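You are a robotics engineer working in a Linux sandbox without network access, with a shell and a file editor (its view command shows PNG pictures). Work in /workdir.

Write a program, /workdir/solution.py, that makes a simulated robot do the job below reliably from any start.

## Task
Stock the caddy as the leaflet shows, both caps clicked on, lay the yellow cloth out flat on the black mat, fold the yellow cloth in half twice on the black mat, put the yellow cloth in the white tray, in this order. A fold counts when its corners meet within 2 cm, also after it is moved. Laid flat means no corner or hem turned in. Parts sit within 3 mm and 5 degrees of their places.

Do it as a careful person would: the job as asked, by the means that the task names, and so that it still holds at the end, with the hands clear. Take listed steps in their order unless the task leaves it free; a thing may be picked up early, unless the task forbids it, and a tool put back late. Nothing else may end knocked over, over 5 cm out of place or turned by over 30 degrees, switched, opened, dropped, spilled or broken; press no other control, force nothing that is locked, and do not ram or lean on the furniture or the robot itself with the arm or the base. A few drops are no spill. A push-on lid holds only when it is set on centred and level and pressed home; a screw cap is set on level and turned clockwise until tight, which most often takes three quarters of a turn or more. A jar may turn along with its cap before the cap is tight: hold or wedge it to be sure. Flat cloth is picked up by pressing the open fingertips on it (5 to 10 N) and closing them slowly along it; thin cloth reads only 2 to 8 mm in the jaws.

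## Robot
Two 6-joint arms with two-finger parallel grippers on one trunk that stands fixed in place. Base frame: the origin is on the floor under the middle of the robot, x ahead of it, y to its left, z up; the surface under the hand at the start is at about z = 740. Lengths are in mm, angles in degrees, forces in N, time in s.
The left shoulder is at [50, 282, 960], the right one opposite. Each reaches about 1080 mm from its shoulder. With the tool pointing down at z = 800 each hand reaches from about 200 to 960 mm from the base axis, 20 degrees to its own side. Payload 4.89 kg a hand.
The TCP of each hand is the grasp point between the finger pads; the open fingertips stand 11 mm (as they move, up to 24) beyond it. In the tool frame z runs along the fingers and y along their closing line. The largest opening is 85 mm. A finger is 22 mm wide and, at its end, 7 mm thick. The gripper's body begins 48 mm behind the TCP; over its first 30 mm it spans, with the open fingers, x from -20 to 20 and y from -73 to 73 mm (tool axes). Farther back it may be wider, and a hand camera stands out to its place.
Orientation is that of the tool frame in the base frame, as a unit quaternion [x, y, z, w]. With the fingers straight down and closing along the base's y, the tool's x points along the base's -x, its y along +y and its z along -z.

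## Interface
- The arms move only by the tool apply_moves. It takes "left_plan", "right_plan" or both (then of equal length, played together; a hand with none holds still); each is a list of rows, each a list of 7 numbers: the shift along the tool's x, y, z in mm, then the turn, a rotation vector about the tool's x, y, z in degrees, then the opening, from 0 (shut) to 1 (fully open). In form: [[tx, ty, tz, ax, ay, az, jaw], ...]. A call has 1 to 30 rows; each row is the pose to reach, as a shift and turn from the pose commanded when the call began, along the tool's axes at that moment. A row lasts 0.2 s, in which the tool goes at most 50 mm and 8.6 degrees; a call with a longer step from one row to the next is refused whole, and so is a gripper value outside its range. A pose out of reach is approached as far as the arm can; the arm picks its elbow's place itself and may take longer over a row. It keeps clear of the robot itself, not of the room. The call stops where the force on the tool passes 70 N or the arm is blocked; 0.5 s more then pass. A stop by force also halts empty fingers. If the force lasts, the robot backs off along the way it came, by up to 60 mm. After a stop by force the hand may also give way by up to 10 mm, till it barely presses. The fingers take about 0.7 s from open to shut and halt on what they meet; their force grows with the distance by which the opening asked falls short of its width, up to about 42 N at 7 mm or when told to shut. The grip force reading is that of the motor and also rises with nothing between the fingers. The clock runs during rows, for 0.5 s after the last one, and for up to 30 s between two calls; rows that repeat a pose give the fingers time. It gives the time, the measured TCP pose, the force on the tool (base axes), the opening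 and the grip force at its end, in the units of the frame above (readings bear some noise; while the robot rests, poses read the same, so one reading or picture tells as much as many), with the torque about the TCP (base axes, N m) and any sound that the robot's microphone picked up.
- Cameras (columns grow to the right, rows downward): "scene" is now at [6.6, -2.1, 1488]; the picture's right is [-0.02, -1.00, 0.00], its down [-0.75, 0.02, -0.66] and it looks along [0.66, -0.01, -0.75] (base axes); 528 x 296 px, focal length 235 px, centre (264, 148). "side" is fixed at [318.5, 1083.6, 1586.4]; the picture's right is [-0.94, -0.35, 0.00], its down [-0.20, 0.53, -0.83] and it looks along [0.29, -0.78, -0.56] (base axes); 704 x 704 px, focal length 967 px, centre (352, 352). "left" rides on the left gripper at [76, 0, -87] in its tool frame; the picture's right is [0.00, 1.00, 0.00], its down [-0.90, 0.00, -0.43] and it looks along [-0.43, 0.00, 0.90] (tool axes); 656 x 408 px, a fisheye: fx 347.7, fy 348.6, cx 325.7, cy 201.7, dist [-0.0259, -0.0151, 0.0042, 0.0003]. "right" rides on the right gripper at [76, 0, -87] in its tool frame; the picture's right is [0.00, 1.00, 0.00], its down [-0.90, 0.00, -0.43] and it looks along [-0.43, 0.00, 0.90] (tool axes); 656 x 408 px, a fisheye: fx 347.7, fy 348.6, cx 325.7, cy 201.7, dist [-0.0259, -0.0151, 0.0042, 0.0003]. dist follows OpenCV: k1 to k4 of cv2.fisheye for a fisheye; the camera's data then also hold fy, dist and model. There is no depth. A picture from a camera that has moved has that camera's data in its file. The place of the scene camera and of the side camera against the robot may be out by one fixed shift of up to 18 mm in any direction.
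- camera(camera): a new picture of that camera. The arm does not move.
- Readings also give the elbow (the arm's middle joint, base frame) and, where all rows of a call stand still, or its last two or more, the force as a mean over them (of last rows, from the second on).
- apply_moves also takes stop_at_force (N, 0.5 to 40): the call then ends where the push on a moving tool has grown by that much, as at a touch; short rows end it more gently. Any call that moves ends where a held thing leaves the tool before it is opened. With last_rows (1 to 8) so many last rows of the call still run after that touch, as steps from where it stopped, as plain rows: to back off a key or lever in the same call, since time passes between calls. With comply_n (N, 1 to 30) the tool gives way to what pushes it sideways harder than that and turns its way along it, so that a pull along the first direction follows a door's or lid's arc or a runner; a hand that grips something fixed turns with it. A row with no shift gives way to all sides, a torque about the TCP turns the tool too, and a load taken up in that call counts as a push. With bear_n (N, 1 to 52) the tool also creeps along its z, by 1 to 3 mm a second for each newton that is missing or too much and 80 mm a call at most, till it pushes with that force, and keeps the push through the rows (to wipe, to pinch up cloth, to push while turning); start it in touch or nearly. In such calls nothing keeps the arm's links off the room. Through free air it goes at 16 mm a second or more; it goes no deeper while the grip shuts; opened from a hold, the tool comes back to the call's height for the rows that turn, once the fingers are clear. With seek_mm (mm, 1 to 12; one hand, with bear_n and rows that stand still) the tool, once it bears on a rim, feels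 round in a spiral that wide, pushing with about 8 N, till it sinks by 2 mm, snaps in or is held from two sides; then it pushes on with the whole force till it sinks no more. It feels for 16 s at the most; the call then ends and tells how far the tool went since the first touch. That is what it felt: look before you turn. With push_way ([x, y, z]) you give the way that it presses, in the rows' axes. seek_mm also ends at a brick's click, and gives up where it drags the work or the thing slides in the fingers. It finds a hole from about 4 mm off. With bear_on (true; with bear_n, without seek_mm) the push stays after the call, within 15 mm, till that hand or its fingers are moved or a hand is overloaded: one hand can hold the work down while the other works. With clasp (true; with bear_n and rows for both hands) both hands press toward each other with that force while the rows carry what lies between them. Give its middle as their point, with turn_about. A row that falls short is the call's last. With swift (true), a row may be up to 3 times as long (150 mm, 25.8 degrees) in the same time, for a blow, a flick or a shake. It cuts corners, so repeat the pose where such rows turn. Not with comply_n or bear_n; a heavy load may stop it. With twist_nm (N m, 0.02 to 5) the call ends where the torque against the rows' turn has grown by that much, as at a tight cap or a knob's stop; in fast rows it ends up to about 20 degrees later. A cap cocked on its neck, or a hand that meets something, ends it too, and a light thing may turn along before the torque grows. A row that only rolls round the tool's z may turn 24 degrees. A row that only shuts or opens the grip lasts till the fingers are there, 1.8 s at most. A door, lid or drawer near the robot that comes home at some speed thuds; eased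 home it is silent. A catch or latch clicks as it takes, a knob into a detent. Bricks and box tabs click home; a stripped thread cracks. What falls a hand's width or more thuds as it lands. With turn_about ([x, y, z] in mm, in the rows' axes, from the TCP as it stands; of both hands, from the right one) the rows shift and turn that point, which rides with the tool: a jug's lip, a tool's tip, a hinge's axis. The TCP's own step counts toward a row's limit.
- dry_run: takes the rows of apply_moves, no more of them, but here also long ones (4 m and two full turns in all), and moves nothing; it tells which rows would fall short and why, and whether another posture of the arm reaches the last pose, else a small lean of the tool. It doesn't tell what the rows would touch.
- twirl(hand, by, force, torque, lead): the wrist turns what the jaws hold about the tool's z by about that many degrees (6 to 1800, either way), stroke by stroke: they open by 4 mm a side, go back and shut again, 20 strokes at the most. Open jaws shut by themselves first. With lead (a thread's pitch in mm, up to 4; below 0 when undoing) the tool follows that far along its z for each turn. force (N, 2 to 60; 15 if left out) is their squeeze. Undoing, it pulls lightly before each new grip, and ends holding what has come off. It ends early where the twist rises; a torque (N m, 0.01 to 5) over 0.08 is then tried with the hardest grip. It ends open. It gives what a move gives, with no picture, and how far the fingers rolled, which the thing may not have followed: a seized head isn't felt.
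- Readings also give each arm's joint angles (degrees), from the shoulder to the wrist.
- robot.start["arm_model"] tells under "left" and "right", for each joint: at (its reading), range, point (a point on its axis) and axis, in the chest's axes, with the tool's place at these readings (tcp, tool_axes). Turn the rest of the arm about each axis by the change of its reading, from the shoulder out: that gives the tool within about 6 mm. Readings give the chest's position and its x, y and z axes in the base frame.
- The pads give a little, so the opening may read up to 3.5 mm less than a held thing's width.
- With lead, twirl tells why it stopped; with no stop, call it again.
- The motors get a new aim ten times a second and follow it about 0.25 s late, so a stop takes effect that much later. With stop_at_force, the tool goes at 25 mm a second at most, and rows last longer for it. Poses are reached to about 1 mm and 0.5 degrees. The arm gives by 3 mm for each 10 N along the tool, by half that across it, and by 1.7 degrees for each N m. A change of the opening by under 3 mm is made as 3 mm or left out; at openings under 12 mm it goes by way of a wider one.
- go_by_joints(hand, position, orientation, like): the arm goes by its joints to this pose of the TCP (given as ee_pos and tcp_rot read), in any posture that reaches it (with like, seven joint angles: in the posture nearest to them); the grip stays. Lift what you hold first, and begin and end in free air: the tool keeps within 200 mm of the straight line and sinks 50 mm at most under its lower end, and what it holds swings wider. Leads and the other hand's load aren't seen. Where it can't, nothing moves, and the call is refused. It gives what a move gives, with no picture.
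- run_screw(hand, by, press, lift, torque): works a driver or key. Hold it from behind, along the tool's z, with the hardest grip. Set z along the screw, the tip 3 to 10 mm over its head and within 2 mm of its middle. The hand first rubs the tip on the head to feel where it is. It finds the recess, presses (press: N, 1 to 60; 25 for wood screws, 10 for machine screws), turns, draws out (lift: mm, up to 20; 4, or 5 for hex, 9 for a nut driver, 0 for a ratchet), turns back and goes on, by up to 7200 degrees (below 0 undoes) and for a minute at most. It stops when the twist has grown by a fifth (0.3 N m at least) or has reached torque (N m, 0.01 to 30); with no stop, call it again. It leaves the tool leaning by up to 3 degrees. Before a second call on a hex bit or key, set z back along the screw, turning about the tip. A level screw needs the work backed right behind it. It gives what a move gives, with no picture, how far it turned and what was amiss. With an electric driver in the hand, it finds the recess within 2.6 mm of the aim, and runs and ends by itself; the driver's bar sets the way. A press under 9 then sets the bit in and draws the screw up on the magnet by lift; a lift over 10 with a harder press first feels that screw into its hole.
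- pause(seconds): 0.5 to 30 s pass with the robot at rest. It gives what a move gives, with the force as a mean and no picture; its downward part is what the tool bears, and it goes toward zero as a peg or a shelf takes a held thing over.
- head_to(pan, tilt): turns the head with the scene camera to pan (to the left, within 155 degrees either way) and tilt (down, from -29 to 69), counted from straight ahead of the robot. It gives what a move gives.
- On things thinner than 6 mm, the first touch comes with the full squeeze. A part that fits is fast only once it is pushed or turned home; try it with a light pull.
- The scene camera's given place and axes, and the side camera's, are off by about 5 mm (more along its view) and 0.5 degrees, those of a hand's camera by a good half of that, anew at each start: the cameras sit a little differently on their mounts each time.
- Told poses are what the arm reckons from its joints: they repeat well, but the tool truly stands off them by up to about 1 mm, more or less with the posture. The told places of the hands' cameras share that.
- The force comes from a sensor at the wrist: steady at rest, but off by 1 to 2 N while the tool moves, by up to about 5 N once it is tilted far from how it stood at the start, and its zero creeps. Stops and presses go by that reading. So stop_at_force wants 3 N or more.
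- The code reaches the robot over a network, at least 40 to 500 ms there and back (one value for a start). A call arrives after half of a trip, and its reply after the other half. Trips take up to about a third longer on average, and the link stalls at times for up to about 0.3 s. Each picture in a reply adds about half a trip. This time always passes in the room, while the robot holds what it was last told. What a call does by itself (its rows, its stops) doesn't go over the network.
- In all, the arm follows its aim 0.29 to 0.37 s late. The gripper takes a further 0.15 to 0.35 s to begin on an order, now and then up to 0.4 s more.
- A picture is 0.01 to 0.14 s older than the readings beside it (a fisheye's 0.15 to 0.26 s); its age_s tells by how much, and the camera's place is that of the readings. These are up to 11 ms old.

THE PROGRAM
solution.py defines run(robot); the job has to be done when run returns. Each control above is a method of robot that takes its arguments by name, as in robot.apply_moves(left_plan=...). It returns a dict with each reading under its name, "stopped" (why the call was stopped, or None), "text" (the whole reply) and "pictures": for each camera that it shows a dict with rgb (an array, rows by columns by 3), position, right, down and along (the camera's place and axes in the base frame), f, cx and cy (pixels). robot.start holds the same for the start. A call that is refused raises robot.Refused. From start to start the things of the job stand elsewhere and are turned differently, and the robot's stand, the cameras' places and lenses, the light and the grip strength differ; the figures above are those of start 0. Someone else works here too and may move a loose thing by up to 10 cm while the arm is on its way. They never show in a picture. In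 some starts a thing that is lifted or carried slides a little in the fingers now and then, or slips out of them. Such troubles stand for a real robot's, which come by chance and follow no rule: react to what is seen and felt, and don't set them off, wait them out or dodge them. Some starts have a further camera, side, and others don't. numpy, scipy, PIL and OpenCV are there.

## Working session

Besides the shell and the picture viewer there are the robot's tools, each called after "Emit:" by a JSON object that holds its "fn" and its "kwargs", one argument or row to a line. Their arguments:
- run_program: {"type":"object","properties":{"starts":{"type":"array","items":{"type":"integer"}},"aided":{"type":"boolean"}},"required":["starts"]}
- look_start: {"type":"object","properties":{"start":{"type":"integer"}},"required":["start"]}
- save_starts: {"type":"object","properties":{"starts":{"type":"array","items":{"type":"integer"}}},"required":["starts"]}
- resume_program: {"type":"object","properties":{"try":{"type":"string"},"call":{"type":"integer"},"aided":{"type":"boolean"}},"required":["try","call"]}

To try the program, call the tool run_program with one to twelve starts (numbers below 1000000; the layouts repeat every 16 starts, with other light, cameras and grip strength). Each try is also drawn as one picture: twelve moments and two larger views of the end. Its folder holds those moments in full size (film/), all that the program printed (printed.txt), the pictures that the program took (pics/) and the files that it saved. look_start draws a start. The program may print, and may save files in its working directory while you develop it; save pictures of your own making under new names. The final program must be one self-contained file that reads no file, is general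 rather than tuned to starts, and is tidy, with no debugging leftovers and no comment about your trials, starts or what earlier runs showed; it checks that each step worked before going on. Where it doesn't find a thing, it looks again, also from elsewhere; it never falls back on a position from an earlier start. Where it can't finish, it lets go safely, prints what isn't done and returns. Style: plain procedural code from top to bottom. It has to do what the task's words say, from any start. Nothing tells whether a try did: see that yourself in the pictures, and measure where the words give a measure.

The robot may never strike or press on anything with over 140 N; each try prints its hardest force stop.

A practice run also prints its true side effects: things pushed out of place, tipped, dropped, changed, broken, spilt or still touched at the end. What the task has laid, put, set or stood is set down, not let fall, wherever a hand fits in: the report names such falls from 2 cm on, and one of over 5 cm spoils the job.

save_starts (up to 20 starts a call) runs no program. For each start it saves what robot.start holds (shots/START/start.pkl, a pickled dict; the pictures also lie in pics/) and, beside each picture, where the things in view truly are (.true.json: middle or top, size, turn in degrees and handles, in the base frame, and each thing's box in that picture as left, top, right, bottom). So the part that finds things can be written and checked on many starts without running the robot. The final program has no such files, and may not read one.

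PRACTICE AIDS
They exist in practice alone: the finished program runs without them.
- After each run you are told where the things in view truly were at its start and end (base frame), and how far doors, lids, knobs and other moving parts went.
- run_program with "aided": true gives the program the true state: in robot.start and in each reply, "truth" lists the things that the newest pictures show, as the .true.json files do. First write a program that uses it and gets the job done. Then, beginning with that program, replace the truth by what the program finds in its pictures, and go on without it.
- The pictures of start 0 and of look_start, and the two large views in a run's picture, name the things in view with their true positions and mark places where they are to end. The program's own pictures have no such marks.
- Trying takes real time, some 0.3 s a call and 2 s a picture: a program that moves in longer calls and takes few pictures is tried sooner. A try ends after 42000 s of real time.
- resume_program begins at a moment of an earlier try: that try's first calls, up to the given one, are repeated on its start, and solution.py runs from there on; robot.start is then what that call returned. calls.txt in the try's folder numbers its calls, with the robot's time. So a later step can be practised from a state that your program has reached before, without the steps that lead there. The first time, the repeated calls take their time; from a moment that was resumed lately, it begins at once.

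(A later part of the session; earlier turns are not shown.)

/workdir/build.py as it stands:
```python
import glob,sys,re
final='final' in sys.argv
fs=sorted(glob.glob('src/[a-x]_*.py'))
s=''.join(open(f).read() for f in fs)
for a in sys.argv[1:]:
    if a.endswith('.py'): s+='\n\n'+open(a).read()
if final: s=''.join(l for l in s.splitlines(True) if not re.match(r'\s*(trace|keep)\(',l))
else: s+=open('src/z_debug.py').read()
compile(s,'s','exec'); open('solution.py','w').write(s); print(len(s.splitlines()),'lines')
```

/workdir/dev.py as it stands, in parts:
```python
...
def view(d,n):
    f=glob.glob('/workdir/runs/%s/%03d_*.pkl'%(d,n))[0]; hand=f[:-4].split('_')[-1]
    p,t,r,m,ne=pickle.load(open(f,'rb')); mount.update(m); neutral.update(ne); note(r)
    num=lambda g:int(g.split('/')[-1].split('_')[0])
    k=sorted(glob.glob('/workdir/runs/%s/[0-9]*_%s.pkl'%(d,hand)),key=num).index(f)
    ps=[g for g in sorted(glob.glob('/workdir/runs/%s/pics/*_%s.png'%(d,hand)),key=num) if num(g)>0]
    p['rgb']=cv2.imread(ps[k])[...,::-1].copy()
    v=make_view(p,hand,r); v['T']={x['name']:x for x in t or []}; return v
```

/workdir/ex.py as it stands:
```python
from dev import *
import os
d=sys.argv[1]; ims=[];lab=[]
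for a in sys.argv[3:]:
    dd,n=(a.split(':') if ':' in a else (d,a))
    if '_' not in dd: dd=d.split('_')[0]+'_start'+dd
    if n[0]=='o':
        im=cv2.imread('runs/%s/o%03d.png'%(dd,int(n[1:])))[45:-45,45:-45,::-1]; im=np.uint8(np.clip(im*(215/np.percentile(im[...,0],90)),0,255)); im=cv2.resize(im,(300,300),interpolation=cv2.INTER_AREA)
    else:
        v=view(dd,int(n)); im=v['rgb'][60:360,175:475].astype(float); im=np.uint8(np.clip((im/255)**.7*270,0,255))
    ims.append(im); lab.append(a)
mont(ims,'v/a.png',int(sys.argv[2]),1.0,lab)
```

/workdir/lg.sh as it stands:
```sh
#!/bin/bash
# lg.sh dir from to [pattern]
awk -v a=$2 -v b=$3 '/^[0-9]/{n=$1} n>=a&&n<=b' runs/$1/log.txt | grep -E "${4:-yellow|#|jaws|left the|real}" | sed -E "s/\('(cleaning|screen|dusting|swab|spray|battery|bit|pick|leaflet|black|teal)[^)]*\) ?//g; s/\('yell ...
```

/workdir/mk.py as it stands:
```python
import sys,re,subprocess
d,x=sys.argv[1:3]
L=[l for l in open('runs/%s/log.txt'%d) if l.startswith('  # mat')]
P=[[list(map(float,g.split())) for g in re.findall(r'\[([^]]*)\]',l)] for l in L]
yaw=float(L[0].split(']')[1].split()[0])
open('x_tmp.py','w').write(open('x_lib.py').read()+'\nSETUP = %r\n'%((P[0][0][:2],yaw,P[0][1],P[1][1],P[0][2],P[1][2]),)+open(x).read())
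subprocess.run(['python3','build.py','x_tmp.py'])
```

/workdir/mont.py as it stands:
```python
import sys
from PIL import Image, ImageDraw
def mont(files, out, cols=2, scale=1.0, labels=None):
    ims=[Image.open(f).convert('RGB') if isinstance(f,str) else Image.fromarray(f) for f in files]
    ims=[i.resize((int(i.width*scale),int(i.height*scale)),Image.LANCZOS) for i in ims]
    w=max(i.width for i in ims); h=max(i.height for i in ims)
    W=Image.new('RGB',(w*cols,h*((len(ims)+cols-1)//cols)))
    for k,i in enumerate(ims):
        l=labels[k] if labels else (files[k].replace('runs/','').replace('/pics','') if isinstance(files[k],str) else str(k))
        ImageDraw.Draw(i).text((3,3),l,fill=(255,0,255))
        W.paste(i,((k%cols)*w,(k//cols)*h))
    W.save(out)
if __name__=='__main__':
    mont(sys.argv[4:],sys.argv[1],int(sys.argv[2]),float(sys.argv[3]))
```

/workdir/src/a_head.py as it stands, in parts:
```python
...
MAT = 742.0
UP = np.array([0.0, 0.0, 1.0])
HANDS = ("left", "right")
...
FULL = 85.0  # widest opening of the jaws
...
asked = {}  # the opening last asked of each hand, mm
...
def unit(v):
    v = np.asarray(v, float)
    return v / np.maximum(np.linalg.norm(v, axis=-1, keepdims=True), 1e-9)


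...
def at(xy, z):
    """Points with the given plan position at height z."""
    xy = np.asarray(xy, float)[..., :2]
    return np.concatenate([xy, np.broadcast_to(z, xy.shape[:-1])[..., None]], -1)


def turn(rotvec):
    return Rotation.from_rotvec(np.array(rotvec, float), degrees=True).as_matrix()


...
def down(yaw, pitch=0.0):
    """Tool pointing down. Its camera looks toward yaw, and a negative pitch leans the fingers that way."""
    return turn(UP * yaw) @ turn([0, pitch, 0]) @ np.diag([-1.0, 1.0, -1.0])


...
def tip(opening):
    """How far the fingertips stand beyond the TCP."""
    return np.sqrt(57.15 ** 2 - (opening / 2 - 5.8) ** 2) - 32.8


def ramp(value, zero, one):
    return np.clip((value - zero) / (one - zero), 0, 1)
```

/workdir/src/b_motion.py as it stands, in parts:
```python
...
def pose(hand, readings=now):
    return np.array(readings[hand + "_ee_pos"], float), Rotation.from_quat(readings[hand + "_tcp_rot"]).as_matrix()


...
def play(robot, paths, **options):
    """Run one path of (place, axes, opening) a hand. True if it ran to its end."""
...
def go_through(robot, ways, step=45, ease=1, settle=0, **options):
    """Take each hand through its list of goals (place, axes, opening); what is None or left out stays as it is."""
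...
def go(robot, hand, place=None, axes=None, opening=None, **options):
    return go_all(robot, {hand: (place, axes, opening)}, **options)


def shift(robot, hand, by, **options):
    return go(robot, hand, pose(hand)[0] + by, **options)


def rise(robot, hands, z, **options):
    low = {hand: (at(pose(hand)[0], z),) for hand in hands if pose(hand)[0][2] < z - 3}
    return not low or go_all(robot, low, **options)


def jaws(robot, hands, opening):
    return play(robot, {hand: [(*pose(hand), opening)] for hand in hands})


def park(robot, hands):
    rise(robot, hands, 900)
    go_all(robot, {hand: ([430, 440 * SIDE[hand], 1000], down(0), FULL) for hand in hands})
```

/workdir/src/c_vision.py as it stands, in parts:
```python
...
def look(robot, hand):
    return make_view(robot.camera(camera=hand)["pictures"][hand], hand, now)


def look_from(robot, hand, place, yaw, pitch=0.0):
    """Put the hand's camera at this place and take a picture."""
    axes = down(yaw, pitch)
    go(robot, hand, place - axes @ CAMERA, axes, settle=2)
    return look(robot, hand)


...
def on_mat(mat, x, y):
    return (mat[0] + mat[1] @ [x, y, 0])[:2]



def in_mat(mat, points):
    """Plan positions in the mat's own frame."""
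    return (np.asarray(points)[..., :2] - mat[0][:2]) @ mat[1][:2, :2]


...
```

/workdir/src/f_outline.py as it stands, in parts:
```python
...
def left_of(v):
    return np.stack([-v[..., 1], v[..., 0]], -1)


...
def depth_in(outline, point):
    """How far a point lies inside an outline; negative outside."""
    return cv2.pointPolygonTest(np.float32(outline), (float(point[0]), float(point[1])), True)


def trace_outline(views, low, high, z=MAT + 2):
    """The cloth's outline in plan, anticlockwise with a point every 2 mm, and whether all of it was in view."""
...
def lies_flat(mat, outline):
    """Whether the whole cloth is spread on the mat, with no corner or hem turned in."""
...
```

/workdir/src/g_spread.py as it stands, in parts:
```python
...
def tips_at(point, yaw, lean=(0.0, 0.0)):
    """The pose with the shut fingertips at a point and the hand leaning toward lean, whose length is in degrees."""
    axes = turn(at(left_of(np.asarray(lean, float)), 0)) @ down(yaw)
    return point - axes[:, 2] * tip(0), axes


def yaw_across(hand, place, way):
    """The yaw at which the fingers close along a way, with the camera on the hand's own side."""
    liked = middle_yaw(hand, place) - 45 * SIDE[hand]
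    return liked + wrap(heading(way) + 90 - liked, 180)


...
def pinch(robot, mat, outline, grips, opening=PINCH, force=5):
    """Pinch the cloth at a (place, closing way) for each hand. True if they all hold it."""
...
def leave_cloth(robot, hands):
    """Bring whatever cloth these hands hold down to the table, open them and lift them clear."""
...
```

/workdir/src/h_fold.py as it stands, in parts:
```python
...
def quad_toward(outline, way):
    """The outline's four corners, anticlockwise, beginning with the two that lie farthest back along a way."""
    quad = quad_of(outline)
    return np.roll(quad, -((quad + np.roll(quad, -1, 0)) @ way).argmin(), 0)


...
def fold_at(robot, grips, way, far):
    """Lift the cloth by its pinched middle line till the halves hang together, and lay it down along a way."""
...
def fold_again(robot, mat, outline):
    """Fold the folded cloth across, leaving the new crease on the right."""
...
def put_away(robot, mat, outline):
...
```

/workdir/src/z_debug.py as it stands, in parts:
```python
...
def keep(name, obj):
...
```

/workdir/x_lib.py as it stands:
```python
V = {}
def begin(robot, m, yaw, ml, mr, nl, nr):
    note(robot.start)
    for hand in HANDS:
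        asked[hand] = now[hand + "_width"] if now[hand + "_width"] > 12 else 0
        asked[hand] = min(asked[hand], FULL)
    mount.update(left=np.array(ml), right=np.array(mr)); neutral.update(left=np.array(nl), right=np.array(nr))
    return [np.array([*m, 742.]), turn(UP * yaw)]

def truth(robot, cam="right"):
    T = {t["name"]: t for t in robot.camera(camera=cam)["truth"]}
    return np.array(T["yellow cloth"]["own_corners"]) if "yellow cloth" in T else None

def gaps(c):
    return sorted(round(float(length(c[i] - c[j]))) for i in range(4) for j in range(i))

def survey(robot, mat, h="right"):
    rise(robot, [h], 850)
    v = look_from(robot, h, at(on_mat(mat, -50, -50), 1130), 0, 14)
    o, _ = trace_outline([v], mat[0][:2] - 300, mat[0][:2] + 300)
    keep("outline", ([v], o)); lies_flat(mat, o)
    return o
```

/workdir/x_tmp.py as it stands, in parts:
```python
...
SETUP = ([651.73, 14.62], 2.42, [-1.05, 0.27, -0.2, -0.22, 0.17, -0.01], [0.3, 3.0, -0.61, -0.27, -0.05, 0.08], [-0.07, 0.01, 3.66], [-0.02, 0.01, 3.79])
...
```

Emit:
{"fn": "resume_program", "kwargs": {
  "try": "026_start138",
  "call": 78,
  "aided": true
}}

```text
start 138: the program ran to its end; ended at 185 s after 22 calls; force stops 0; side effects: none; picture: runs/028_start138/film.png
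truly, at the start (base frame, mm): cleaning caddy middle [627.0, 406.0, 756.0], turned -164.0 degrees; screen spray middle [761.0, 353.0, 792.0], turned 1.0 degrees; dusting brush middle [484.0, 330.0, 787.0], turned -70.0 degrees; swab tube middle [700.0, 296.0, 773.0], turned 176.0 degrees; spray cap middle [567.0, 301.0, 754.0], turned 152.0 degrees; swab tube top middle [476.0, 413.0, 750.0], turned 157.0 degrees; yellow cloth middle [932.0, -305.0, 765.0], its own corners [[919.0, -321.0, 742.0], [1030.0, -302.0, 742.0], [907.0, -366.0, 741.0], [839.0, -339.0, 741.0]], 19% lying open; black mat top [652.0, 14.0, 742.0], turned -88.0 degrees; white tray top [597.0, -354.0, 744.0], turned -88.0 degrees; white tray middle [597.0, -354.0, 752.0], turned -88.0 degrees; bit packet middle [675.0, -531.0, 748.0], turned -2.0 degrees; pick tin middle [770.0, -527.0, 748.0], turned -88.0 degrees; battery packet middle [555.0, -536.0, 748.0], turned 5.0 degrees; leaflet middle [1001.0, 31.0, 873.0], turned -86.0 degrees
truly, at the end (base frame, mm): cleaning caddy middle [627.0, 406.0, 756.0], turned -164.0 degrees; screen spray middle [761.0, 353.0, 792.0], turned 1.0 degrees; dusting brush middle [484.0, 330.0, 787.0], turned -70.0 degrees; swab tube middle [700.0, 296.0, 773.0], turned 176.0 degrees; spray cap middle [567.0, 301.0, 754.0], turned 152.0 degrees; swab tube top middle [476.0, 413.0, 750.0], turned 157.0 degrees; yellow cloth middle [608.0, -87.0, 744.0], its own corners [[459.0, 28.0, 760.0], [497.0, -218.0, 758.0], [769.0, -221.0, 743.0], [740.0, 68.0, 743.0]], 97% lying open; black mat top [652.0, 14.0, 742.0], turned -88.0 degrees; white tray top [597.0, -354.0, 744.0], turned -88.0 degrees
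truly, parts that move: teal kit box right front ear turns from 90 (shut) to 0 (open) degrees: -0 at the start, -0 to -0 on the way, -0 at the end; teal kit box inner wall turns from 90 (shut) to 0 (open) degrees: -0 at the start, -0 to -0 on the way, -0 at the end; teal kit box wall top turns from 90 (shut) to 0 (open) degrees: -0 at the start, -0 to -0 on the way, -0 at the end; teal kit box left front ear turns from 90 (shut) to 0 (open) degrees: -0 at the start, -0 to -0 on the way, -0 at the end
```

```bash
cd /workdir && ./lg.sh 028_start138 0 30 . | cut -c1-130; ls runs/028_start138/pics | grep png | tr '\n' ' '; python3 - <<'E'
s=open('dev.py').read()
s=s.replace("    p['rgb']=cv2.imread(ps[k])","    k+=len(ps)-len(glob.glob('/workdir/runs/%s/[0-9]*_%s.pkl'%(d,hand)))\n    p['rgb']=cv2.imread(ps[k])")
open('dev.py','w').write(s)
E
python3 ex.py 028_start138 4 o3 6 8 10 14 16 18 o22
```

```text
1 jaws 1 t157 1s r [720,-55,1082] F[0,0,0] w85.2 g0  
2 go_through 6 t159 1s r [572,-42,1077] F[0,1,1] w85.2 g0  
3 CAM right  [[496,75,761],[547,-157,758],[815,-156,743],[775,127,743]],0.94,761.0)
  # TRUE [[496,75,761],[547,-157,758],[815,-156,743],[775,127,743]] 0.94 761.00 gaps [238,268,284,286,365,394]
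  # flat? 0.97 [280.11 288.24 291.07 287.43] [12.83 23.62  6.55  2.67]
4 go_through 18 t164 3s r [573,-129,850] F[0,1,1] w0.0 g22  
5 go_through 6 t166 2s r [573,-128,769] F[0,0,1] w0.0 g22  
6 CAM right  [[496,75,761],[546,-157,758],[815,-156,743],[775,127,743]],0.94,761.0) ('white tray',[597,-354,752],0) 
7 shift/go_through 6 t168 4s r [546,-161,768] F[1,1,0] w0.0 g22  
8 CAM right  [[483,61,760],[524,-185,758],[798,-182,743],[763,106,743]],0.98,760.0)
9 shift/go_through 6 t170 4s r [518,-195,769] F[0,1,0] w0.0 g22  
10 CAM right  [[459,28,760],[497,-219,758],[770,-220,743],[740,68,743]],0.98,760.0)
11 shift/go_through 2 t171 2s r [518,-195,819] F[0,0,0] w0.0 g21  
12 go_through 12 t174 2s r [533,69,849] F[1,0,1] w0.0 g22  
13 go_through 5 t176 2s r [533,69,769] F[0,0,1] w0.0 g21  
14 CAM right  [[459,28,760],[497,-218,758],[769,-221,743],[740,68,743]],0.97,760.0)
15 shift/go_through 5 t178 2s r [508,90,770] F[0,0,0] w0.0 g22  
16 CAM right 
17 shift/go_through 5 t180 1s r [482,110,769] F[0,0,0] w0.0 g21  
18 CAM right 
19 shift/go_through 2 t181 1s r [482,110,819] F[0,0,0] w0.0 g21  
20 jaws 1 t183 1s r [482,110,819] F[0,0,0] w85.2 g0  
21 go_through 9 t185 1s r [572,-40,1076] F[0,1,0] w85.2 g0  
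22 CAM right 
  # TRUE [[459,28,760],[497,-218,758],[769,-221,743],[740,68,743]] 0.97 760.00 gaps [249,272,284,290,376,398]
  # flat? 1.00 [286.27 299.69 296.37 289.98] [18.54 28.02 14.45  2.24]
real time 34.93
100_right.png 103_right.png 107_right.png 109_right.png 111_right.png 116_right.png 118_right.png 120_right.png 125_right.png 
```

View /workdir/v/a.png

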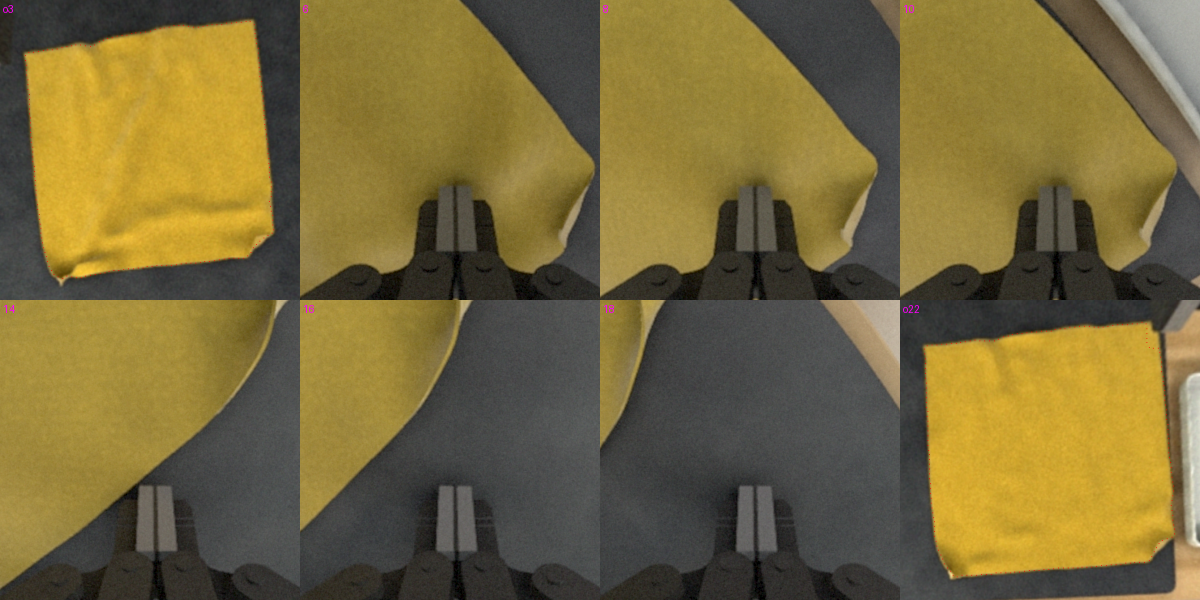

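```bash
cd /workdir && python3 - <<'E'
s=open('x_lib.py').read()
s=s[:s.index('def survey')]+'''def survey(robot, mat, h="right", x=-150):
    rise(robot, [h], 850)
    asked[h] = FULL
    v = look_from(robot, h, at(on_mat(mat, x, -50), 1170), 0, 5)
    o, _ = trace_outline([v], mat[0][:2] - 300, mat[0][:2] + 300)
    keep("outline", ([v], o)); lies_flat(mat, o)
    return o
'''
open('x_lib.py','w').write(s)
E
cat > x_e1.py <<'E'
def run(robot):
    mat = begin(robot, *SETUP)
    h = "right"
    o = survey(robot, mat)
    q = quad_toward(o, mat[1][:2, 0])
    for c in (q[1], q[0]):
        out = unit(c - q.mean(0))
        D = -depth_in(o, c)
        p = c - (2 * D + 20) * out
        axes = turn(at(left_of(-2 * out), 0)) @ down(yaw_across(h, p, out))
        go(robot, h, at(p, 850), axes, 12)
        go(robot, h, at(p, MAT + tip(12) + 5), ease=2, step=20)
        play(robot, {h: [(*pose(h), 12)] * 6}, bear_n=7)
        look(robot, h)
        place = pose(h)[0]
        play(robot, {h: [(place + at(out * (w - 12) / 2, tip(w) - tip(12)), axes, w) for w in np.linspace(16, 50, 9)]}, bear_n=7)
        look(robot, h)
        play(robot, {h: [(place + at(out * (w - 12) / 2, tip(w) - tip(12)), axes, w) for w in np.linspace(54, 84, 8)]}, bear_n=7)
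        look(robot, h)
        shift(robot, h, 50 * UP)
        look(robot, h)
    survey(robot, mat)
E
python3 mk.py 026_start138 x_e1.py
```

```text
1494 lines
```

Emit:
{"fn": "resume_program", "kwargs": {
  "try": "026_start138",
  "call": 78,
  "aided": true
}}

```text
start 138: the program ran to its end; ended at 189 s after 25 calls; force stops 0; side effects: none; picture: runs/029_start138/film.png
truly, at the start (base frame, mm): cleaning caddy middle [627.0, 406.0, 756.0], turned -164.0 degrees; screen spray middle [761.0, 353.0, 792.0], turned 1.0 degrees; dusting brush middle [484.0, 330.0, 787.0], turned -70.0 degrees; swab tube middle [700.0, 296.0, 773.0], turned 176.0 degrees; spray cap middle [567.0, 301.0, 754.0], turned 152.0 degrees; swab tube top middle [476.0, 413.0, 750.0], turned 157.0 degrees; yellow cloth middle [932.0, -305.0, 765.0], its own corners [[919.0, -321.0, 742.0], [1030.0, -302.0, 742.0], [907.0, -366.0, 741.0], [839.0, -339.0, 741.0]], 19% lying open; black mat top [652.0, 14.0, 742.0], turned -88.0 degrees; white tray top [597.0, -354.0, 744.0], turned -88.0 degrees; white tray middle [597.0, -354.0, 752.0], turned -88.0 degrees; bit packet middle [675.0, -531.0, 748.0], turned -2.0 degrees; pick tin middle [770.0, -527.0, 748.0], turned -88.0 degrees; battery packet middle [555.0, -536.0, 748.0], turned 5.0 degrees; leaflet middle [1001.0, 31.0, 873.0], turned -86.0 degrees
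truly, at the end (base frame, mm): cleaning caddy middle [627.0, 406.0, 756.0], turned -164.0 degrees; screen spray middle [761.0, 353.0, 792.0], turned 1.0 degrees; dusting brush middle [484.0, 330.0, 787.0], turned -70.0 degrees; swab tube middle [700.0, 296.0, 773.0], turned 176.0 degrees; spray cap middle [567.0, 301.0, 754.0], turned 152.0 degrees; swab tube top middle [476.0, 413.0, 750.0], turned 157.0 degrees; yellow cloth middle [650.0, -28.0, 744.0], its own corners [[486.0, 87.0, 757.0], [527.0, -176.0, 759.0], [815.0, -156.0, 743.0], [775.0, 127.0, 743.0]], 96% lying open; black mat top [652.0, 14.0, 742.0], turned -88.0 degrees; white tray top [597.0, -354.0, 744.0], turned -88.0 degrees
```

```bash
cd /workdir && ./lg.sh 029_start138 0 30 . | cut -c1-130; python3 ex.py 029_start138 5 o2 6 8 10 12 16 18 20 22 o25
```

```text
1 survey/go_through 6 t158 1s r [572,-42,1076] F[0,0,0] w85.2 g0  
2 CAM right survey [[496,75,761],[547,-157,758],[815,-156,743],[775,127,743]],0.94,761.0)
  # TRUE [[496,75,761],[547,-157,758],[815,-156,743],[775,127,743]] 0.94 761.00 gaps [238,268,284,286,365,394]
  # flat? 0.97 [279.85 288.53 291.32 287.3 ] [12.8  23.64  6.85  2.67]
3 go_through 18 t162 2s r [570,-133,850] F[0,1,0] w12.4 g0  
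4 go_through 5 t164 2s r [570,-131,771] F[0,0,1] w12.4 g0  
5  6 t166 4s r [570,-131,767] F[0,0,7] w12.4 g0  
6 CAM right  [[496,75,761],[546,-157,758],[815,-156,743],[775,127,743]],0.94,761.0) ('white tray',[597,-354,752],0) 
7  9 t168 5s r [559,-146,764] F[1,3,6] w50.3 g3  
8 CAM right  [[496,75,761],[524,-179,750],[815,-156,743],[775,127,743]],0.95,761.0)
9  8 t171 5s r [547,-160,755] F[2,2,6] w85.2 g4  
10 CAM right  [[496,75,761],[528,-175,759],[815,-156,743],[775,127,743]],0.94,761.0)
11 shift/go_through 2 t172 2s r [546,-160,803] F[0,0,0] w84.3 g0  
12 CAM right  [[496,75,761],[527,-176,759],[815,-156,743],[775,127,743]],0.95,761.0)
13 go_through 12 t176 2s r [529,73,849] F[0,0,1] w11.6 g0  
14 go_through 5 t177 1s r [530,72,770] F[0,0,1] w11.6 g0  
15  6 t179 4s r [529,72,767] F[-2,-1,7] w11.6 g0  
16 CAM right  [[496,77,762],[527,-176,759],[815,-156,743],[775,127,743]],0.95,762.0)
17  9 t182 7s r [517,83,764] F[2,-1,7] w50.3 g2  
18 CAM right  [[483,91,744],[527,-176,759],[815,-157,743],[775,127,743]],0.95,759.0)
19  8 t184 7s r [501,95,755] F[1,-2,6] w85.2 g3  
20 CAM right  [[486,87,757],[527,-176,759],[815,-156,743],[775,127,743]],0.96,759.0)
21 shift/go_through 2 t186 2s r [500,95,803] F[0,1,0] w84.3 g0  
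22 CAM right 
23 rise/go_through 2 t187 1s r [501,95,849] F[0,0,0] w84.3 g0  
24 survey/go_through 9 t189 1s r [572,-40,1077] F[0,0,0] w84.3 g0  
25 CAM right survey
  # TRUE [[486,87,757],[527,-176,759],[815,-156,743],[775,127,743]] 0.96 759.00 gaps [266,286,289,292,392,409]
  # flat? 0.99 [283.79 287.64 293.13 287.4 ] [6.19 7.44 5.29 2.94]
real time 55.19
```

View /workdir/v/a.png

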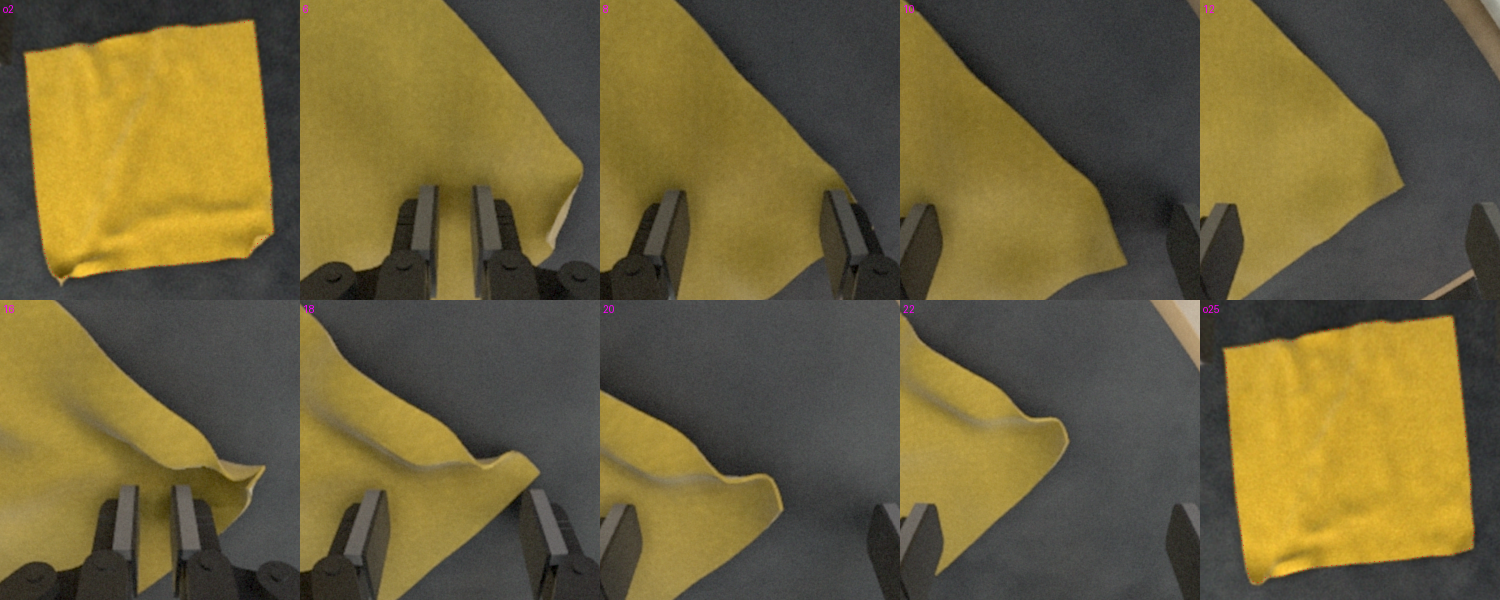

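```bash
cd /workdir && tail -3 runs/029_start138/calls.txt | cut -c1-100 && cat > x_e1.py <<'E'
def run(robot):
    mat = begin(robot, *SETUP)
    V.update(at2=.56, o2=50, hang=0)
    o = survey(robot, mat)
    near_left, near_right, far_right, far_left = quad_toward(o, mat[1][:2, 0])
    left, right = (near_left + far_left) / 2, (near_right + far_right) / 2
    across = unit(left - right)
    way = left_of(across)
    grips = {"left": (left - 35 * across, way), "right": (right + 35 * across, way)}
    if pinch(robot, mat, o, grips, 30, 7):
        fold_at(robot, grips, way, 80 + in_mat(mat, (left + right) / 2)[0])
    leave_cloth(robot, HANDS); park(robot, ["left"])
    o = survey(robot, mat)
    fold_again(robot, mat, o)
    o = survey(robot, mat)
    put_away(robot, mat, o)
    leave_cloth(robot, HANDS)
    v = look_from(robot, "right", at(on_mat(mat, -100, -365), 1000), 0, 10)
    o, _ = trace_outline([v], mat[0][:2] - 600, mat[0][:2] + 300)
    keep("outline", ([v], o))
E
python3 mk.py 026_start138 x_e1.py
```

```text
101 186.8 s apply_moves
102 189.3 s apply_moves
103 189.4 s camera
1492 lines
```

Emit:
{"fn": "resume_program", "kwargs": {
  "try": "029_start138",
  "call": 103,
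  "aided": true
}}

```text
start 138: the program ran to its end; ended at 288 s after 59 calls; force stops 0; side effects: none; picture: runs/030_start138/film.png
truly, at the start (base frame, mm): cleaning caddy middle [627.0, 406.0, 756.0], turned -164.0 degrees; screen spray middle [761.0, 353.0, 792.0], turned 1.0 degrees; dusting brush middle [484.0, 330.0, 787.0], turned -70.0 degrees; swab tube middle [700.0, 296.0, 773.0], turned 176.0 degrees; spray cap middle [567.0, 301.0, 754.0], turned 152.0 degrees; swab tube top middle [476.0, 413.0, 750.0], turned 157.0 degrees; yellow cloth middle [932.0, -305.0, 765.0], its own corners [[919.0, -321.0, 742.0], [1030.0, -302.0, 742.0], [907.0, -366.0, 741.0], [839.0, -339.0, 741.0]], 19% lying open; black mat top [652.0, 14.0, 742.0], turned -88.0 degrees; white tray top [597.0, -354.0, 744.0], turned -88.0 degrees; white tray middle [597.0, -354.0, 752.0], turned -88.0 degrees; bit packet middle [675.0, -531.0, 748.0], turned -2.0 degrees; pick tin middle [770.0, -527.0, 748.0], turned -88.0 degrees; battery packet middle [555.0, -536.0, 748.0], turned 5.0 degrees; leaflet middle [1001.0, 31.0, 873.0], turned -86.0 degrees
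truly, at the end (base frame, mm): cleaning caddy middle [627.0, 406.0, 756.0], turned -164.0 degrees; screen spray middle [761.0, 353.0, 792.0], turned 1.0 degrees; dusting brush middle [484.0, 330.0, 787.0], turned -70.0 degrees; swab tube middle [700.0, 296.0, 773.0], turned 176.0 degrees; spray cap middle [567.0, 301.0, 754.0], turned 152.0 degrees; swab tube top middle [476.0, 413.0, 750.0], turned 157.0 degrees; yellow cloth middle [603.0, -368.0, 751.0], its own corners [[658.0, -329.0, 750.0], [613.0, -292.0, 749.0], [671.0, -296.0, 745.0], [646.0, -313.0, 753.0]], 25% lying open; black mat top [652.0, 14.0, 742.0], turned -88.0 degrees; white tray top [597.0, -354.0, 744.0], turned -88.0 degrees; white tray middle [597.0, -354.0, 752.0], turned -88.0 degrees; bit packet middle [675.0, -531.0, 748.0], turned -2.0 degrees; battery packet middle [555.0, -536.0, 748.0], turned 5.0 degrees; pick tin middle [770.0, -527.0, 748.0], turned -88.0 degrees; teal kit box inner wall middle [655.0, -656.0, 741.0], turned to -0.0 degrees (shut 90.0, open 0.0); teal kit box wall top middle [656.0, -684.0, 741.0], turned to -0.0 degrees (shut 90.0, open 0.0); teal kit box front wall middle [657.0, -714.0, 741.0], turned to -0.0 degrees (shut 90.0, open 0.0)
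truly, parts that move: teal kit box inner wall turns from 90 (shut) to 0 (open) degrees: -0 at the start, -0 to -0 on the way, -0 at the end; teal kit box wall top turns from 90 (shut) to 0 (open) degrees: -0 at the start, -0 to -0 on the way, -0 at the end; teal kit box front wall turns from 90 (shut) to 0 (open) degrees: -0 at the start, -0 to -0 on the way, -0 at the end
```

```bash
cd /workdir && ./lg.sh 030_start138 0 70 'yellow|TRUE|jaws|left the|CAM' | cut -c1-130; ls runs/030_start138 | grep '^o' | tr '\n' ' '
```

```text
2 CAM right survey [[486,87,757],[527,-176,759],[815,-156,743],[775,127,743]],0.96,759.0)
  # TRUE [[486,87,757],[527,-176,759],[815,-156,743],[775,127,743]] 0.96 759.00 gaps [266,286,289,292,392,409]
7 CAM left pinch [[485,87,757],[527,-176,759],[815,-156,743],[775,127,743]],0.96,759.0) ('white tray',[597,-354,752],0) 
9 pinch/jaws 1 t211 23s l [637,78,767] F[-1,-1,7] w1.5 g41 r [666,-136,767] F[-2,0,7] w3.2 g5  
11 CAM left pinch [[494,88,758],[546,-184,759],[793,-165,743],[764,125,743]],0.89,762.0)
12 CAM right pinch
14 CAM scene fold_at [[713,113,747],[733,-150,763],[757,-160,771],[735,98,770]],0.12,905.0)
15 CAM right fold_at [[706,112,748],[731,-151,763],[756,-160,771],[734,101,770]],0.12,905.0)
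17 draw_off/jaws 1 t222 6s l [542,67,778] F[0,1,-1] w28.4 g0 r [571,-149,777] F[0,0,2] w28.1 g0  
18 CAM left fold_at/draw_off [[648,105,753],[669,-168,743],[713,-169,743],[682,94,755]],0.43,778.0)
19 CAM right fold_at/draw_off
24 CAM right survey [[649,105,753],[669,-168,743],[713,-169,743],[683,94,755]],0.44,771.0)
  # TRUE [[649,105,753],[669,-168,743],[713,-169,743],[683,94,755]] 0.44 771.00 gaps [36,44,263,265,274,282]
28 CAM right fold_again/pinch
30 pinch/jaws 1 t245 16s r [641,-26,768] F[-2,-1,17] w6.5 g33  
32 CAM right fold_again/pinch [[670,90,755],[673,-154,748],[734,-124,743],[705,74,751]],0.39,779.0)
34 CAM scene fold_again/fold_at [[688,59,790],[658,62,770],[707,4,796],[716,79,801]],0.11,923.0)
35 CAM right fold_again/fold_at [[688,60,790],[658,63,770],[708,6,796],[716,79,801]],0.11,923.0)
37 draw_off/jaws 1 t254 5s r [654,-137,778] F[1,1,0] w28.1 g0  
38 CAM right fold_at/draw_off [[707,-8,757],[670,2,745],[691,-50,743],[736,-17,756]],0.23,777.0)
42 CAM right survey
  # TRUE [[707,-8,757],[670,2,745],[691,-50,743],[736,-17,756]] 0.23 777.00 gaps [30,40,47,56,57,70]
44 CAM right put_away/find_tray
48 CAM right put_away/pinch [[707,-9,757],[671,2,745],[691,-50,743],[737,-19,756]],0.23,779.0)
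50 pinch/jaws 1 t274 16s r [666,-112,770] F[2,2,15] w4.8 g27  
52 CAM right put_away/pinch [[716,-44,756],[684,-9,745],[696,-53,743],[738,-62,763]],0,787.0)
54 draw_off/jaws 1 t282 8s r [616,-417,788] F[0,1,0] w34.3 g0  
55 CAM right put_away/draw_off [[657,-329,750],[613,-292,748],[671,-296,745],[644,-313,752]],0.23,787.0)
59 CAM right  [[658,-329,750],[613,-292,749],[671,-296,745],[646,-313,753]],0.25,779.0)
  # TRUE [[658,-329,750],[613,-292,749],[671,-296,745],[646,-313,753]] 0.25 779.00 gaps [20,31,36,39,58,58]
o002.png o024.png o042.png o059.png 
```

```bash
cd /workdir && python3 ex.py 030_start138 5 11 12 15 19 o24 32 35 o42 52 o59
```

```text
(no output)
```

View /workdir/v/a.png

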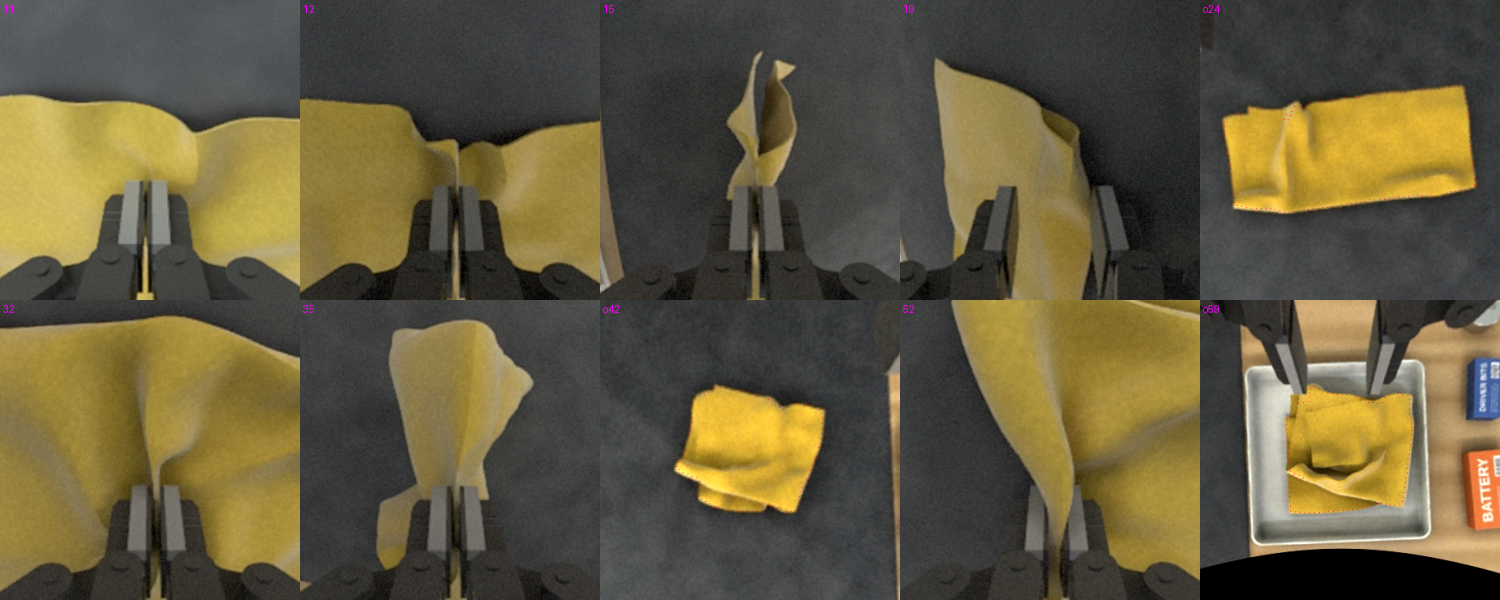

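```bash
cd /workdir && cat > lst.py <<'E'
import sys,re,glob,numpy as np
for d in sorted(glob.glob('runs/026_*')):
    L=open(d+'/log.txt').read().split('\n'); V=eval(L[0][6:]); cur=None
    mx=float([l for l in L if '# mat' in l][0].split('[')[1].split()[0])
    for i,l in enumerate(L):
        if 'pinch/jaws' in l and 'lay_by_hem' in L[i-1]:
            cur=dict(x=np.mean([float(x) for x in re.findall(r' [lr] \[([\d.]+)',l)])-mx,w=re.findall(r' w([\d.]+)',L[i+1]),way=None)
        if cur and 'lay_toward' in l: cur['way']='tow'
        if cur and 'lay_away' in l: cur['way']='away'+('S' if len(V['off'])>1 else 'U')
        if cur and '# TRUE' in l:
            if cur['way']:
                c=np.array(eval(l[l.index('[['):l.index(']]')+2])); c=c[np.argsort(c[:,0])]
                print(d[-3:],L[i-2].split()[0],V['in'],V['bite'],'far ' if cur['x']>20 else 'near',cur['way'],*cur['w'],'open',*l.split(']] ')[1].split()[:2],'z',c[:,2]-743,'miss',np.round([float(x) for x in L[i+1].split('[')[-1][:-1].split()]).astype(int))
            cur=None
E
python3 lst.py
```

```text
137 211 16 34 far  tow 2.4 2.1 open 1.00 763.00 z [14  0  0  0] miss [ 8  4 20  6]
137 234 16 34 near tow 2.8 2.4 open 0.98 758.00 z [11  0  0  0] miss [ 5  3 16  6]
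137 257 16 34 near tow 1.8 2.4 open 0.97 758.00 z [11  0  0  0] miss [ 5  6 18  7]
137 280 16 34 near tow 1.8 2.4 open 0.97 757.00 z [11  0  0  0] miss [ 8 16  7  2]
137 350 16 34 near tow 2.4 2.4 open 0.81 772.00 z [29 12  2 16] miss [ 4  3 14  5]
137 373 16 34 far  tow 2.4 2.8 open 0.96 762.00 z [3 5 0 0] miss [ 5  5 30  1]
137 396 16 34 near tow 2.4 2.4 open 0.97 761.00 z [8 2 0 0] miss [13  5 28  0]
137 419 16 34 near tow 2.4 2.4 open 0.97 761.00 z [5 0 0 0] miss [10  5 27  1]
138 101 16 34 far  tow 2.4 2.4 open 0.98 757.00 z [11 13  0  0] miss [ 4  7 22 14]
138 124 16 34 near tow 1.5 2.0 open 0.99 754.00 z [ 4 11  0  0] miss [ 3 23 11  1]
138 147 16 34 near tow 2.0 2.0 open 0.97 754.00 z [10  5  0  0] miss [ 5  3 23 10]
138 170 16 34 near tow 2.0 2.0 open 0.97 754.00 z [4 9 0 0] miss [ 2 23 10  5]
139 367 16 24 near tow 2.4 2.0 open 0.62 769.00 z [ 4  7  1 19] miss [-5 20 22 14]
140 238 44 34 far  awayU 0.8 2.1 open 0.80 767.00 z [ 2  9  0 10] miss [17  7  7  5]
140 262 44 34 far  awayU 2.3 2.3 open 0.79 765.00 z [3 2 0 5] miss [16  4  8  0]
141 142 44 24 near tow 1.9 3.1 open 0.83 759.00 z [13  1  0  0] miss [ 0 13  5 12]
141 182 44 24 near tow 1.9 1.6 open 0.86 762.00 z [7 1 0 0] miss [ 3  9  9 14]
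142 232 16 34 far  tow 2.4 2.0 open 0.97 757.00 z [ 0 14  0  9] miss [ 1 18  7  5]
142 255 16 34 near tow 2.0 2.4 open 0.98 755.00 z [11  0  0  8] miss [10 18  4  3]
142 278 16 34 near tow 2.0 2.8 open 0.96 757.00 z [ 0 11  0 10] miss [ 0 19  4  4]
142 301 16 34 near tow 2.0 2.8 open 0.95 755.00 z [ 0 11  0  9] miss [ 0 18  3  4]
143 213 16 24 near awayU 1.1 2.2 open 0.98 760.00 z [0 0 8 0] miss [ 4  6 17  0]
143 302 16 24 far  awayU 1.9 1.5 open 0.99 755.00 z [0 0 7 4] miss [ 8 10  4  3]
144 280 44 24 far  tow 1.9 1.9 open 0.95 765.00 z [22  0  4  0] miss [ 5  8 19  3]
144 303 44 24 near tow 1.6 1.9 open 0.95 757.00 z [ 0 14  0  4] miss [ 5  5 20  3]
144 326 44 24 near tow 1.6 1.6 open 0.96 760.00 z [ 0 17  0  4] miss [ 5 11  3  5]
144 349 44 24 far  tow 1.9 1.6 open 0.94 759.00 z [ 0 16  0  6] miss [2 8 4 5]
145 95 44 34 near tow 2.5 2.9 open 0.97 768.00 z [ 0 18 25  2] miss [15  3 21  1]
145 118 44 34 near tow 2.5 2.5 open 0.97 768.00 z [19  0  2 25] miss [12  6 22  1]
145 141 44 34 near tow 2.5 2.9 open 0.94 768.00 z [ 4 17 25  2] miss [-2 21  2  7]
145 164 44 34 near tow 2.9 2.5 open 0.89 768.00 z [12  0 25  2] miss [ 6  3 33  2]
145 289 44 34 near tow 2.2 2.5 open 0.96 759.00 z [16  0  0  5] miss [ 0 12  7 31]
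145 313 44 34 near tow 2.2 2.5 open 0.97 758.00 z [0 8 0 5] miss [14  6 30  6]
145 337 44 34 near tow 1.4 2.5 open 0.98 762.00 z [0 6 0 5] miss [19  6 30  3]
145 360 44 34 near tow 2.2 3.2 open 0.96 756.00 z [0 3 0 5] miss [10  5 30  5]
149 114 16 24 near awayS 0.8 2.0 open 0.98 752.00 z [0 0 4 9] miss [ 5  4 -1  4]
150 293 44 24 far  awayS 1.6 1.6 open 0.95 770.00 z [ 0 27  6  0] miss [ 5  1 -2 32]
150 316 44 24 far  awayS 2.3 1.6 open 0.95 770.00 z [ 0 27  7  0] miss [ 5  5 -1 28]
```

```bash
cd /workdir && ls src_old1 && grep -n "def fold" -A32 src_old1/*fold*.py | head -70; cat x_flip.py | sed -n 8,50p
```

```text
a_head.py
b_motion.py
c_vision.py
d_parts.py
e_caddy.py
f_outline.py
g_spread.py
h_fold.py
x_main.py
z_debug.py
21:def fold_once(robot, mat, outline):
22-    """Fold the far hem onto the near one."""
23-    far_right, far_left, near_left, near_right = quad_toward(outline, -mat[1][:2, 0])
24-    across, way = unit(far_left - far_right), unit(near_left + near_right - far_left - far_right)
25-    grips = {"left": (far_left - 14 * across + 13 * way, way), "right": (far_right + 14 * across + 13 * way, way)}
26-    if not pinch(robot, mat, outline, grips):
27-        return
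28-    goals = {"left": near_left, "right": near_right}
29-    for angles in (range(20, 101, 20), range(120, 181, 20)):
30-        ends = {hand: goals[hand] - 14 * SIDE[hand] * across - 30 * way for hand in HANDS}
31-        if not go_through(robot, {hand: arc_over(grips[hand][0], ends[hand], yaw_across(hand, *grips[hand]), 75, 26, angles) for hand in HANDS}, step=25, ease=2, settle=1):
32-            return
33-        for hand in HANDS:
34-            seen, _ = trace_outline([look(robot, hand)], goals[hand] - 70, goals[hand] + 70)
35-            if seen is not None:
36-                corner = seen[(seen @ (way + SIDE[hand] * across)).argmax()]
37-                trace("lower corner", hand, goals[hand], corner)
38-                if length(corner - goals[hand]) < 35:
39-                    goals[hand] = corner
40-    slip_off(robot, HANDS, way)
41-
42-
43:def fold_again(robot, mat, outline):
44-    """Fold the left end onto the right one."""
45-    far_left, near_left, near_right, far_right = quad_toward(outline, -mat[1][:2, 1])
46-    way = unit(near_right + far_right - near_left - far_left)
47-    start, end = 0.6 * near_left + 0.4 * far_left + 13 * way, 0.6 * near_right + 0.4 * far_right - 30 * way
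48-    if not pinch(robot, mat, outline, {"right": (start, way)}):
49-        return
50-    for angles in (range(20, 101, 20), range(120, 181, 20)):
51-        if not go_through(robot, {"right": arc_over(start, end, yaw_across("right", start, way), 75, 29, angles)}, step=25, ease=2, settle=1):
52-            return
53-        seen, _ = trace_outline([look(robot, "right")], near_right - 70, near_right + 70)
54-        if seen is not None:
55-            corner = seen[(seen @ (way - left_of(way))).argmax()]
56-            trace("lower corner", near_right, corner)
57-            if length(corner - near_right) < 35:
58-                end, near_right = end + corner - near_right, corner
59-    slip_off(robot, ["right"], way)
60-
61-
62-def tray_pattern(xy):
63-    out = outside_box(xy, TRAY_HALF, TRAY_HALF)
64-    return np.where((out > -30) & (out < 12), -np.sign(out), 0)
65-
66-
67-def find_tray(robot, mat):
68-    """The middle of the tray's rim, and its axes."""
69-    for x, y in ((-70, -365), (-130, -440), (20, -300)):
70-        spot = on_mat(mat, x, y)
71-        for _ in range(2):
72-            rise(robot, ["right"], 900)
73-            view = look_from(robot, "right", at(spot, 1120), 0, 22)
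74-            before = spot
75-            spot, yaw, score = match_plan([view], "white", TRAY_RIM, spot - 280, spot + 280, tray_pattern, 170, range(-44, 46, 2), 3)
--
104:def fold_and_put_away(robot, mat):
105-    outline = spread_cloth(robot, mat)
106-    for step in (fold_once, fold_again, put_away):
107-        step(robot, mat, outline)
108-        leave_cloth(robot, HANDS)
109-        park(robot, ["left"])
110-        outline = see_cloth(robot, mat)
111-        trace("AFTER", step.__name__, length(quad_of(outline) - np.roll(quad_of(outline), 1, 0)))
112-    keep("shot", look_both_ways(robot, "right", outline.mean(0), 1000))
    for hand in HANDS:
        asked[hand], mount[hand] = FULL, np.zeros(6)
    park(robot, ["right"])
    mat = find_mat(robot, "left")
    views = survey(robot, mat); caddy = find_caddy(robot, mat, views, [])
    globals()['hollowness'] = lambda *a: -1
    loose = find_parts(views, mat, caddy, list(PARTS), [UP])
    k = int(abs(robot.start['left_ee_pos'][0]) * 10) % 6
    for j, name in enumerate(['white cap', 'red top', list(PARTS)[k % 3]]):
        foot, axis = loose.pop(name); things = obstacles(mat, caddy, [], loose); h = height_of(name)
        c = foot + UP * h / 2; spot = at(on_mat(mat, -60, 20), MAT)
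        Y = np.array([0, 1.0, 0])
        for step, ax in enumerate([-UP, -UP, -Y] + ([-UP, Y] if 0 else [])):
            if step == 2 and name not in HOSTS: pass
            trace('STEP', name, step)
            right_part(robot, mat, name, c - ax * h / 2, ax, things)
            if step:
                look_both_ways(robot, 'left', spot, 965)
                look_from(robot, 'left', spot + [-76, 0, 223], 0)
            c = tru(robot, name)
            if step and j != 1: survey(robot, mat, True)
        held = pick_part(robot, name, at(c, MAT), things, 0)
        if held: set_down(robot, *pose_for(held, at(on_mat(mat, 100, 150 - 80 * j), MAT), UP, 0))
```

```bash
cd /workdir && cat >> x_lib.py <<'E'

def iron(robot, strokes, widest=70):
    hands = list(strokes)
    axes = {h: tips_at(np.zeros(3), yaw_across(h, p, out), -2 * out)[1] for h, (p, out) in strokes.items()}
    rise(robot, hands, 830)
    go_through(robot, {h: [(at(p, 830), axes[h], 12), (at(p, MAT + tip(12) + 14),)] for h, (p, out) in strokes.items()}, ease=2, step=30)
    play(robot, {h: [(*pose(h), 12)] * 8 for h in hands}, bear_n=7)
    keep("shot", [look(robot, h) for h in hands])
    play(robot, {h: [(pose(h)[0] + at(out * (w - 12) / 2, tip(w) - tip(12)), axes[h], w) for w in np.arange(16, widest + 1, 4.5)] for h, (p, out) in strokes.items()}, bear_n=7)
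    rise(robot, hands, 830)
    keep("shot", [look(robot, h) for h in hands])

def fold_over(robot, grips, ends, height=80, last=20, lean=55):
    ways = {}
    for h, (p, way) in grips.items():
        ways[h] = [tips_at(at((p + ends[h]) / 2 - np.cos(a) * (ends[h] - p) / 2, MAT + last + (height - last) * np.sin(a)), yaw_across(h, p, way), way * lean * ramp(a, 0.8, 2.6)) for a in np.linspace(0.35, np.pi, 9)]
    go_through(robot, ways, step=25, ease=2, settle=1)
    keep("shot", [look(robot, h) for h in grips])
    jaws(robot, list(grips), 24)
    go_through(robot, {h: [(pose(h)[0] - 35 * pose(h)[1][:, 2],), (pose(h)[0] - 45 * pose(h)[1][:, 2] + 40 * UP,)] for h in grips}, step=12)
E
cat > x_e1.py <<'E'
def run(robot):
    mat = begin(robot, *SETUP)
    o = survey(robot, mat)
    nl, nr, fr, fl = quad_toward(o, mat[1][:2, 0])
    across, way = unit(fl - fr), unit(nl + nr - fl - fr)
    IN = 20
    grips = {"left": (fl - IN * across + 13 * way, way), "right": (fr + IN * across + 13 * way, way)}
    ends = {"left": nl - IN * across - 30 * way, "right": nr + IN * across - 30 * way}
    if pinch(robot, mat, None, grips, 34, 7):
        fold_over(robot, grips, ends)
        iron(robot, {h: (ends[h] - 25 * way, way) for h in HANDS})
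    leave_cloth(robot, HANDS); park(robot, ["left"])
    o = survey(robot, mat)
E
python3 mk.py 026_start138 x_e1.py
```

```text
1505 lines
```

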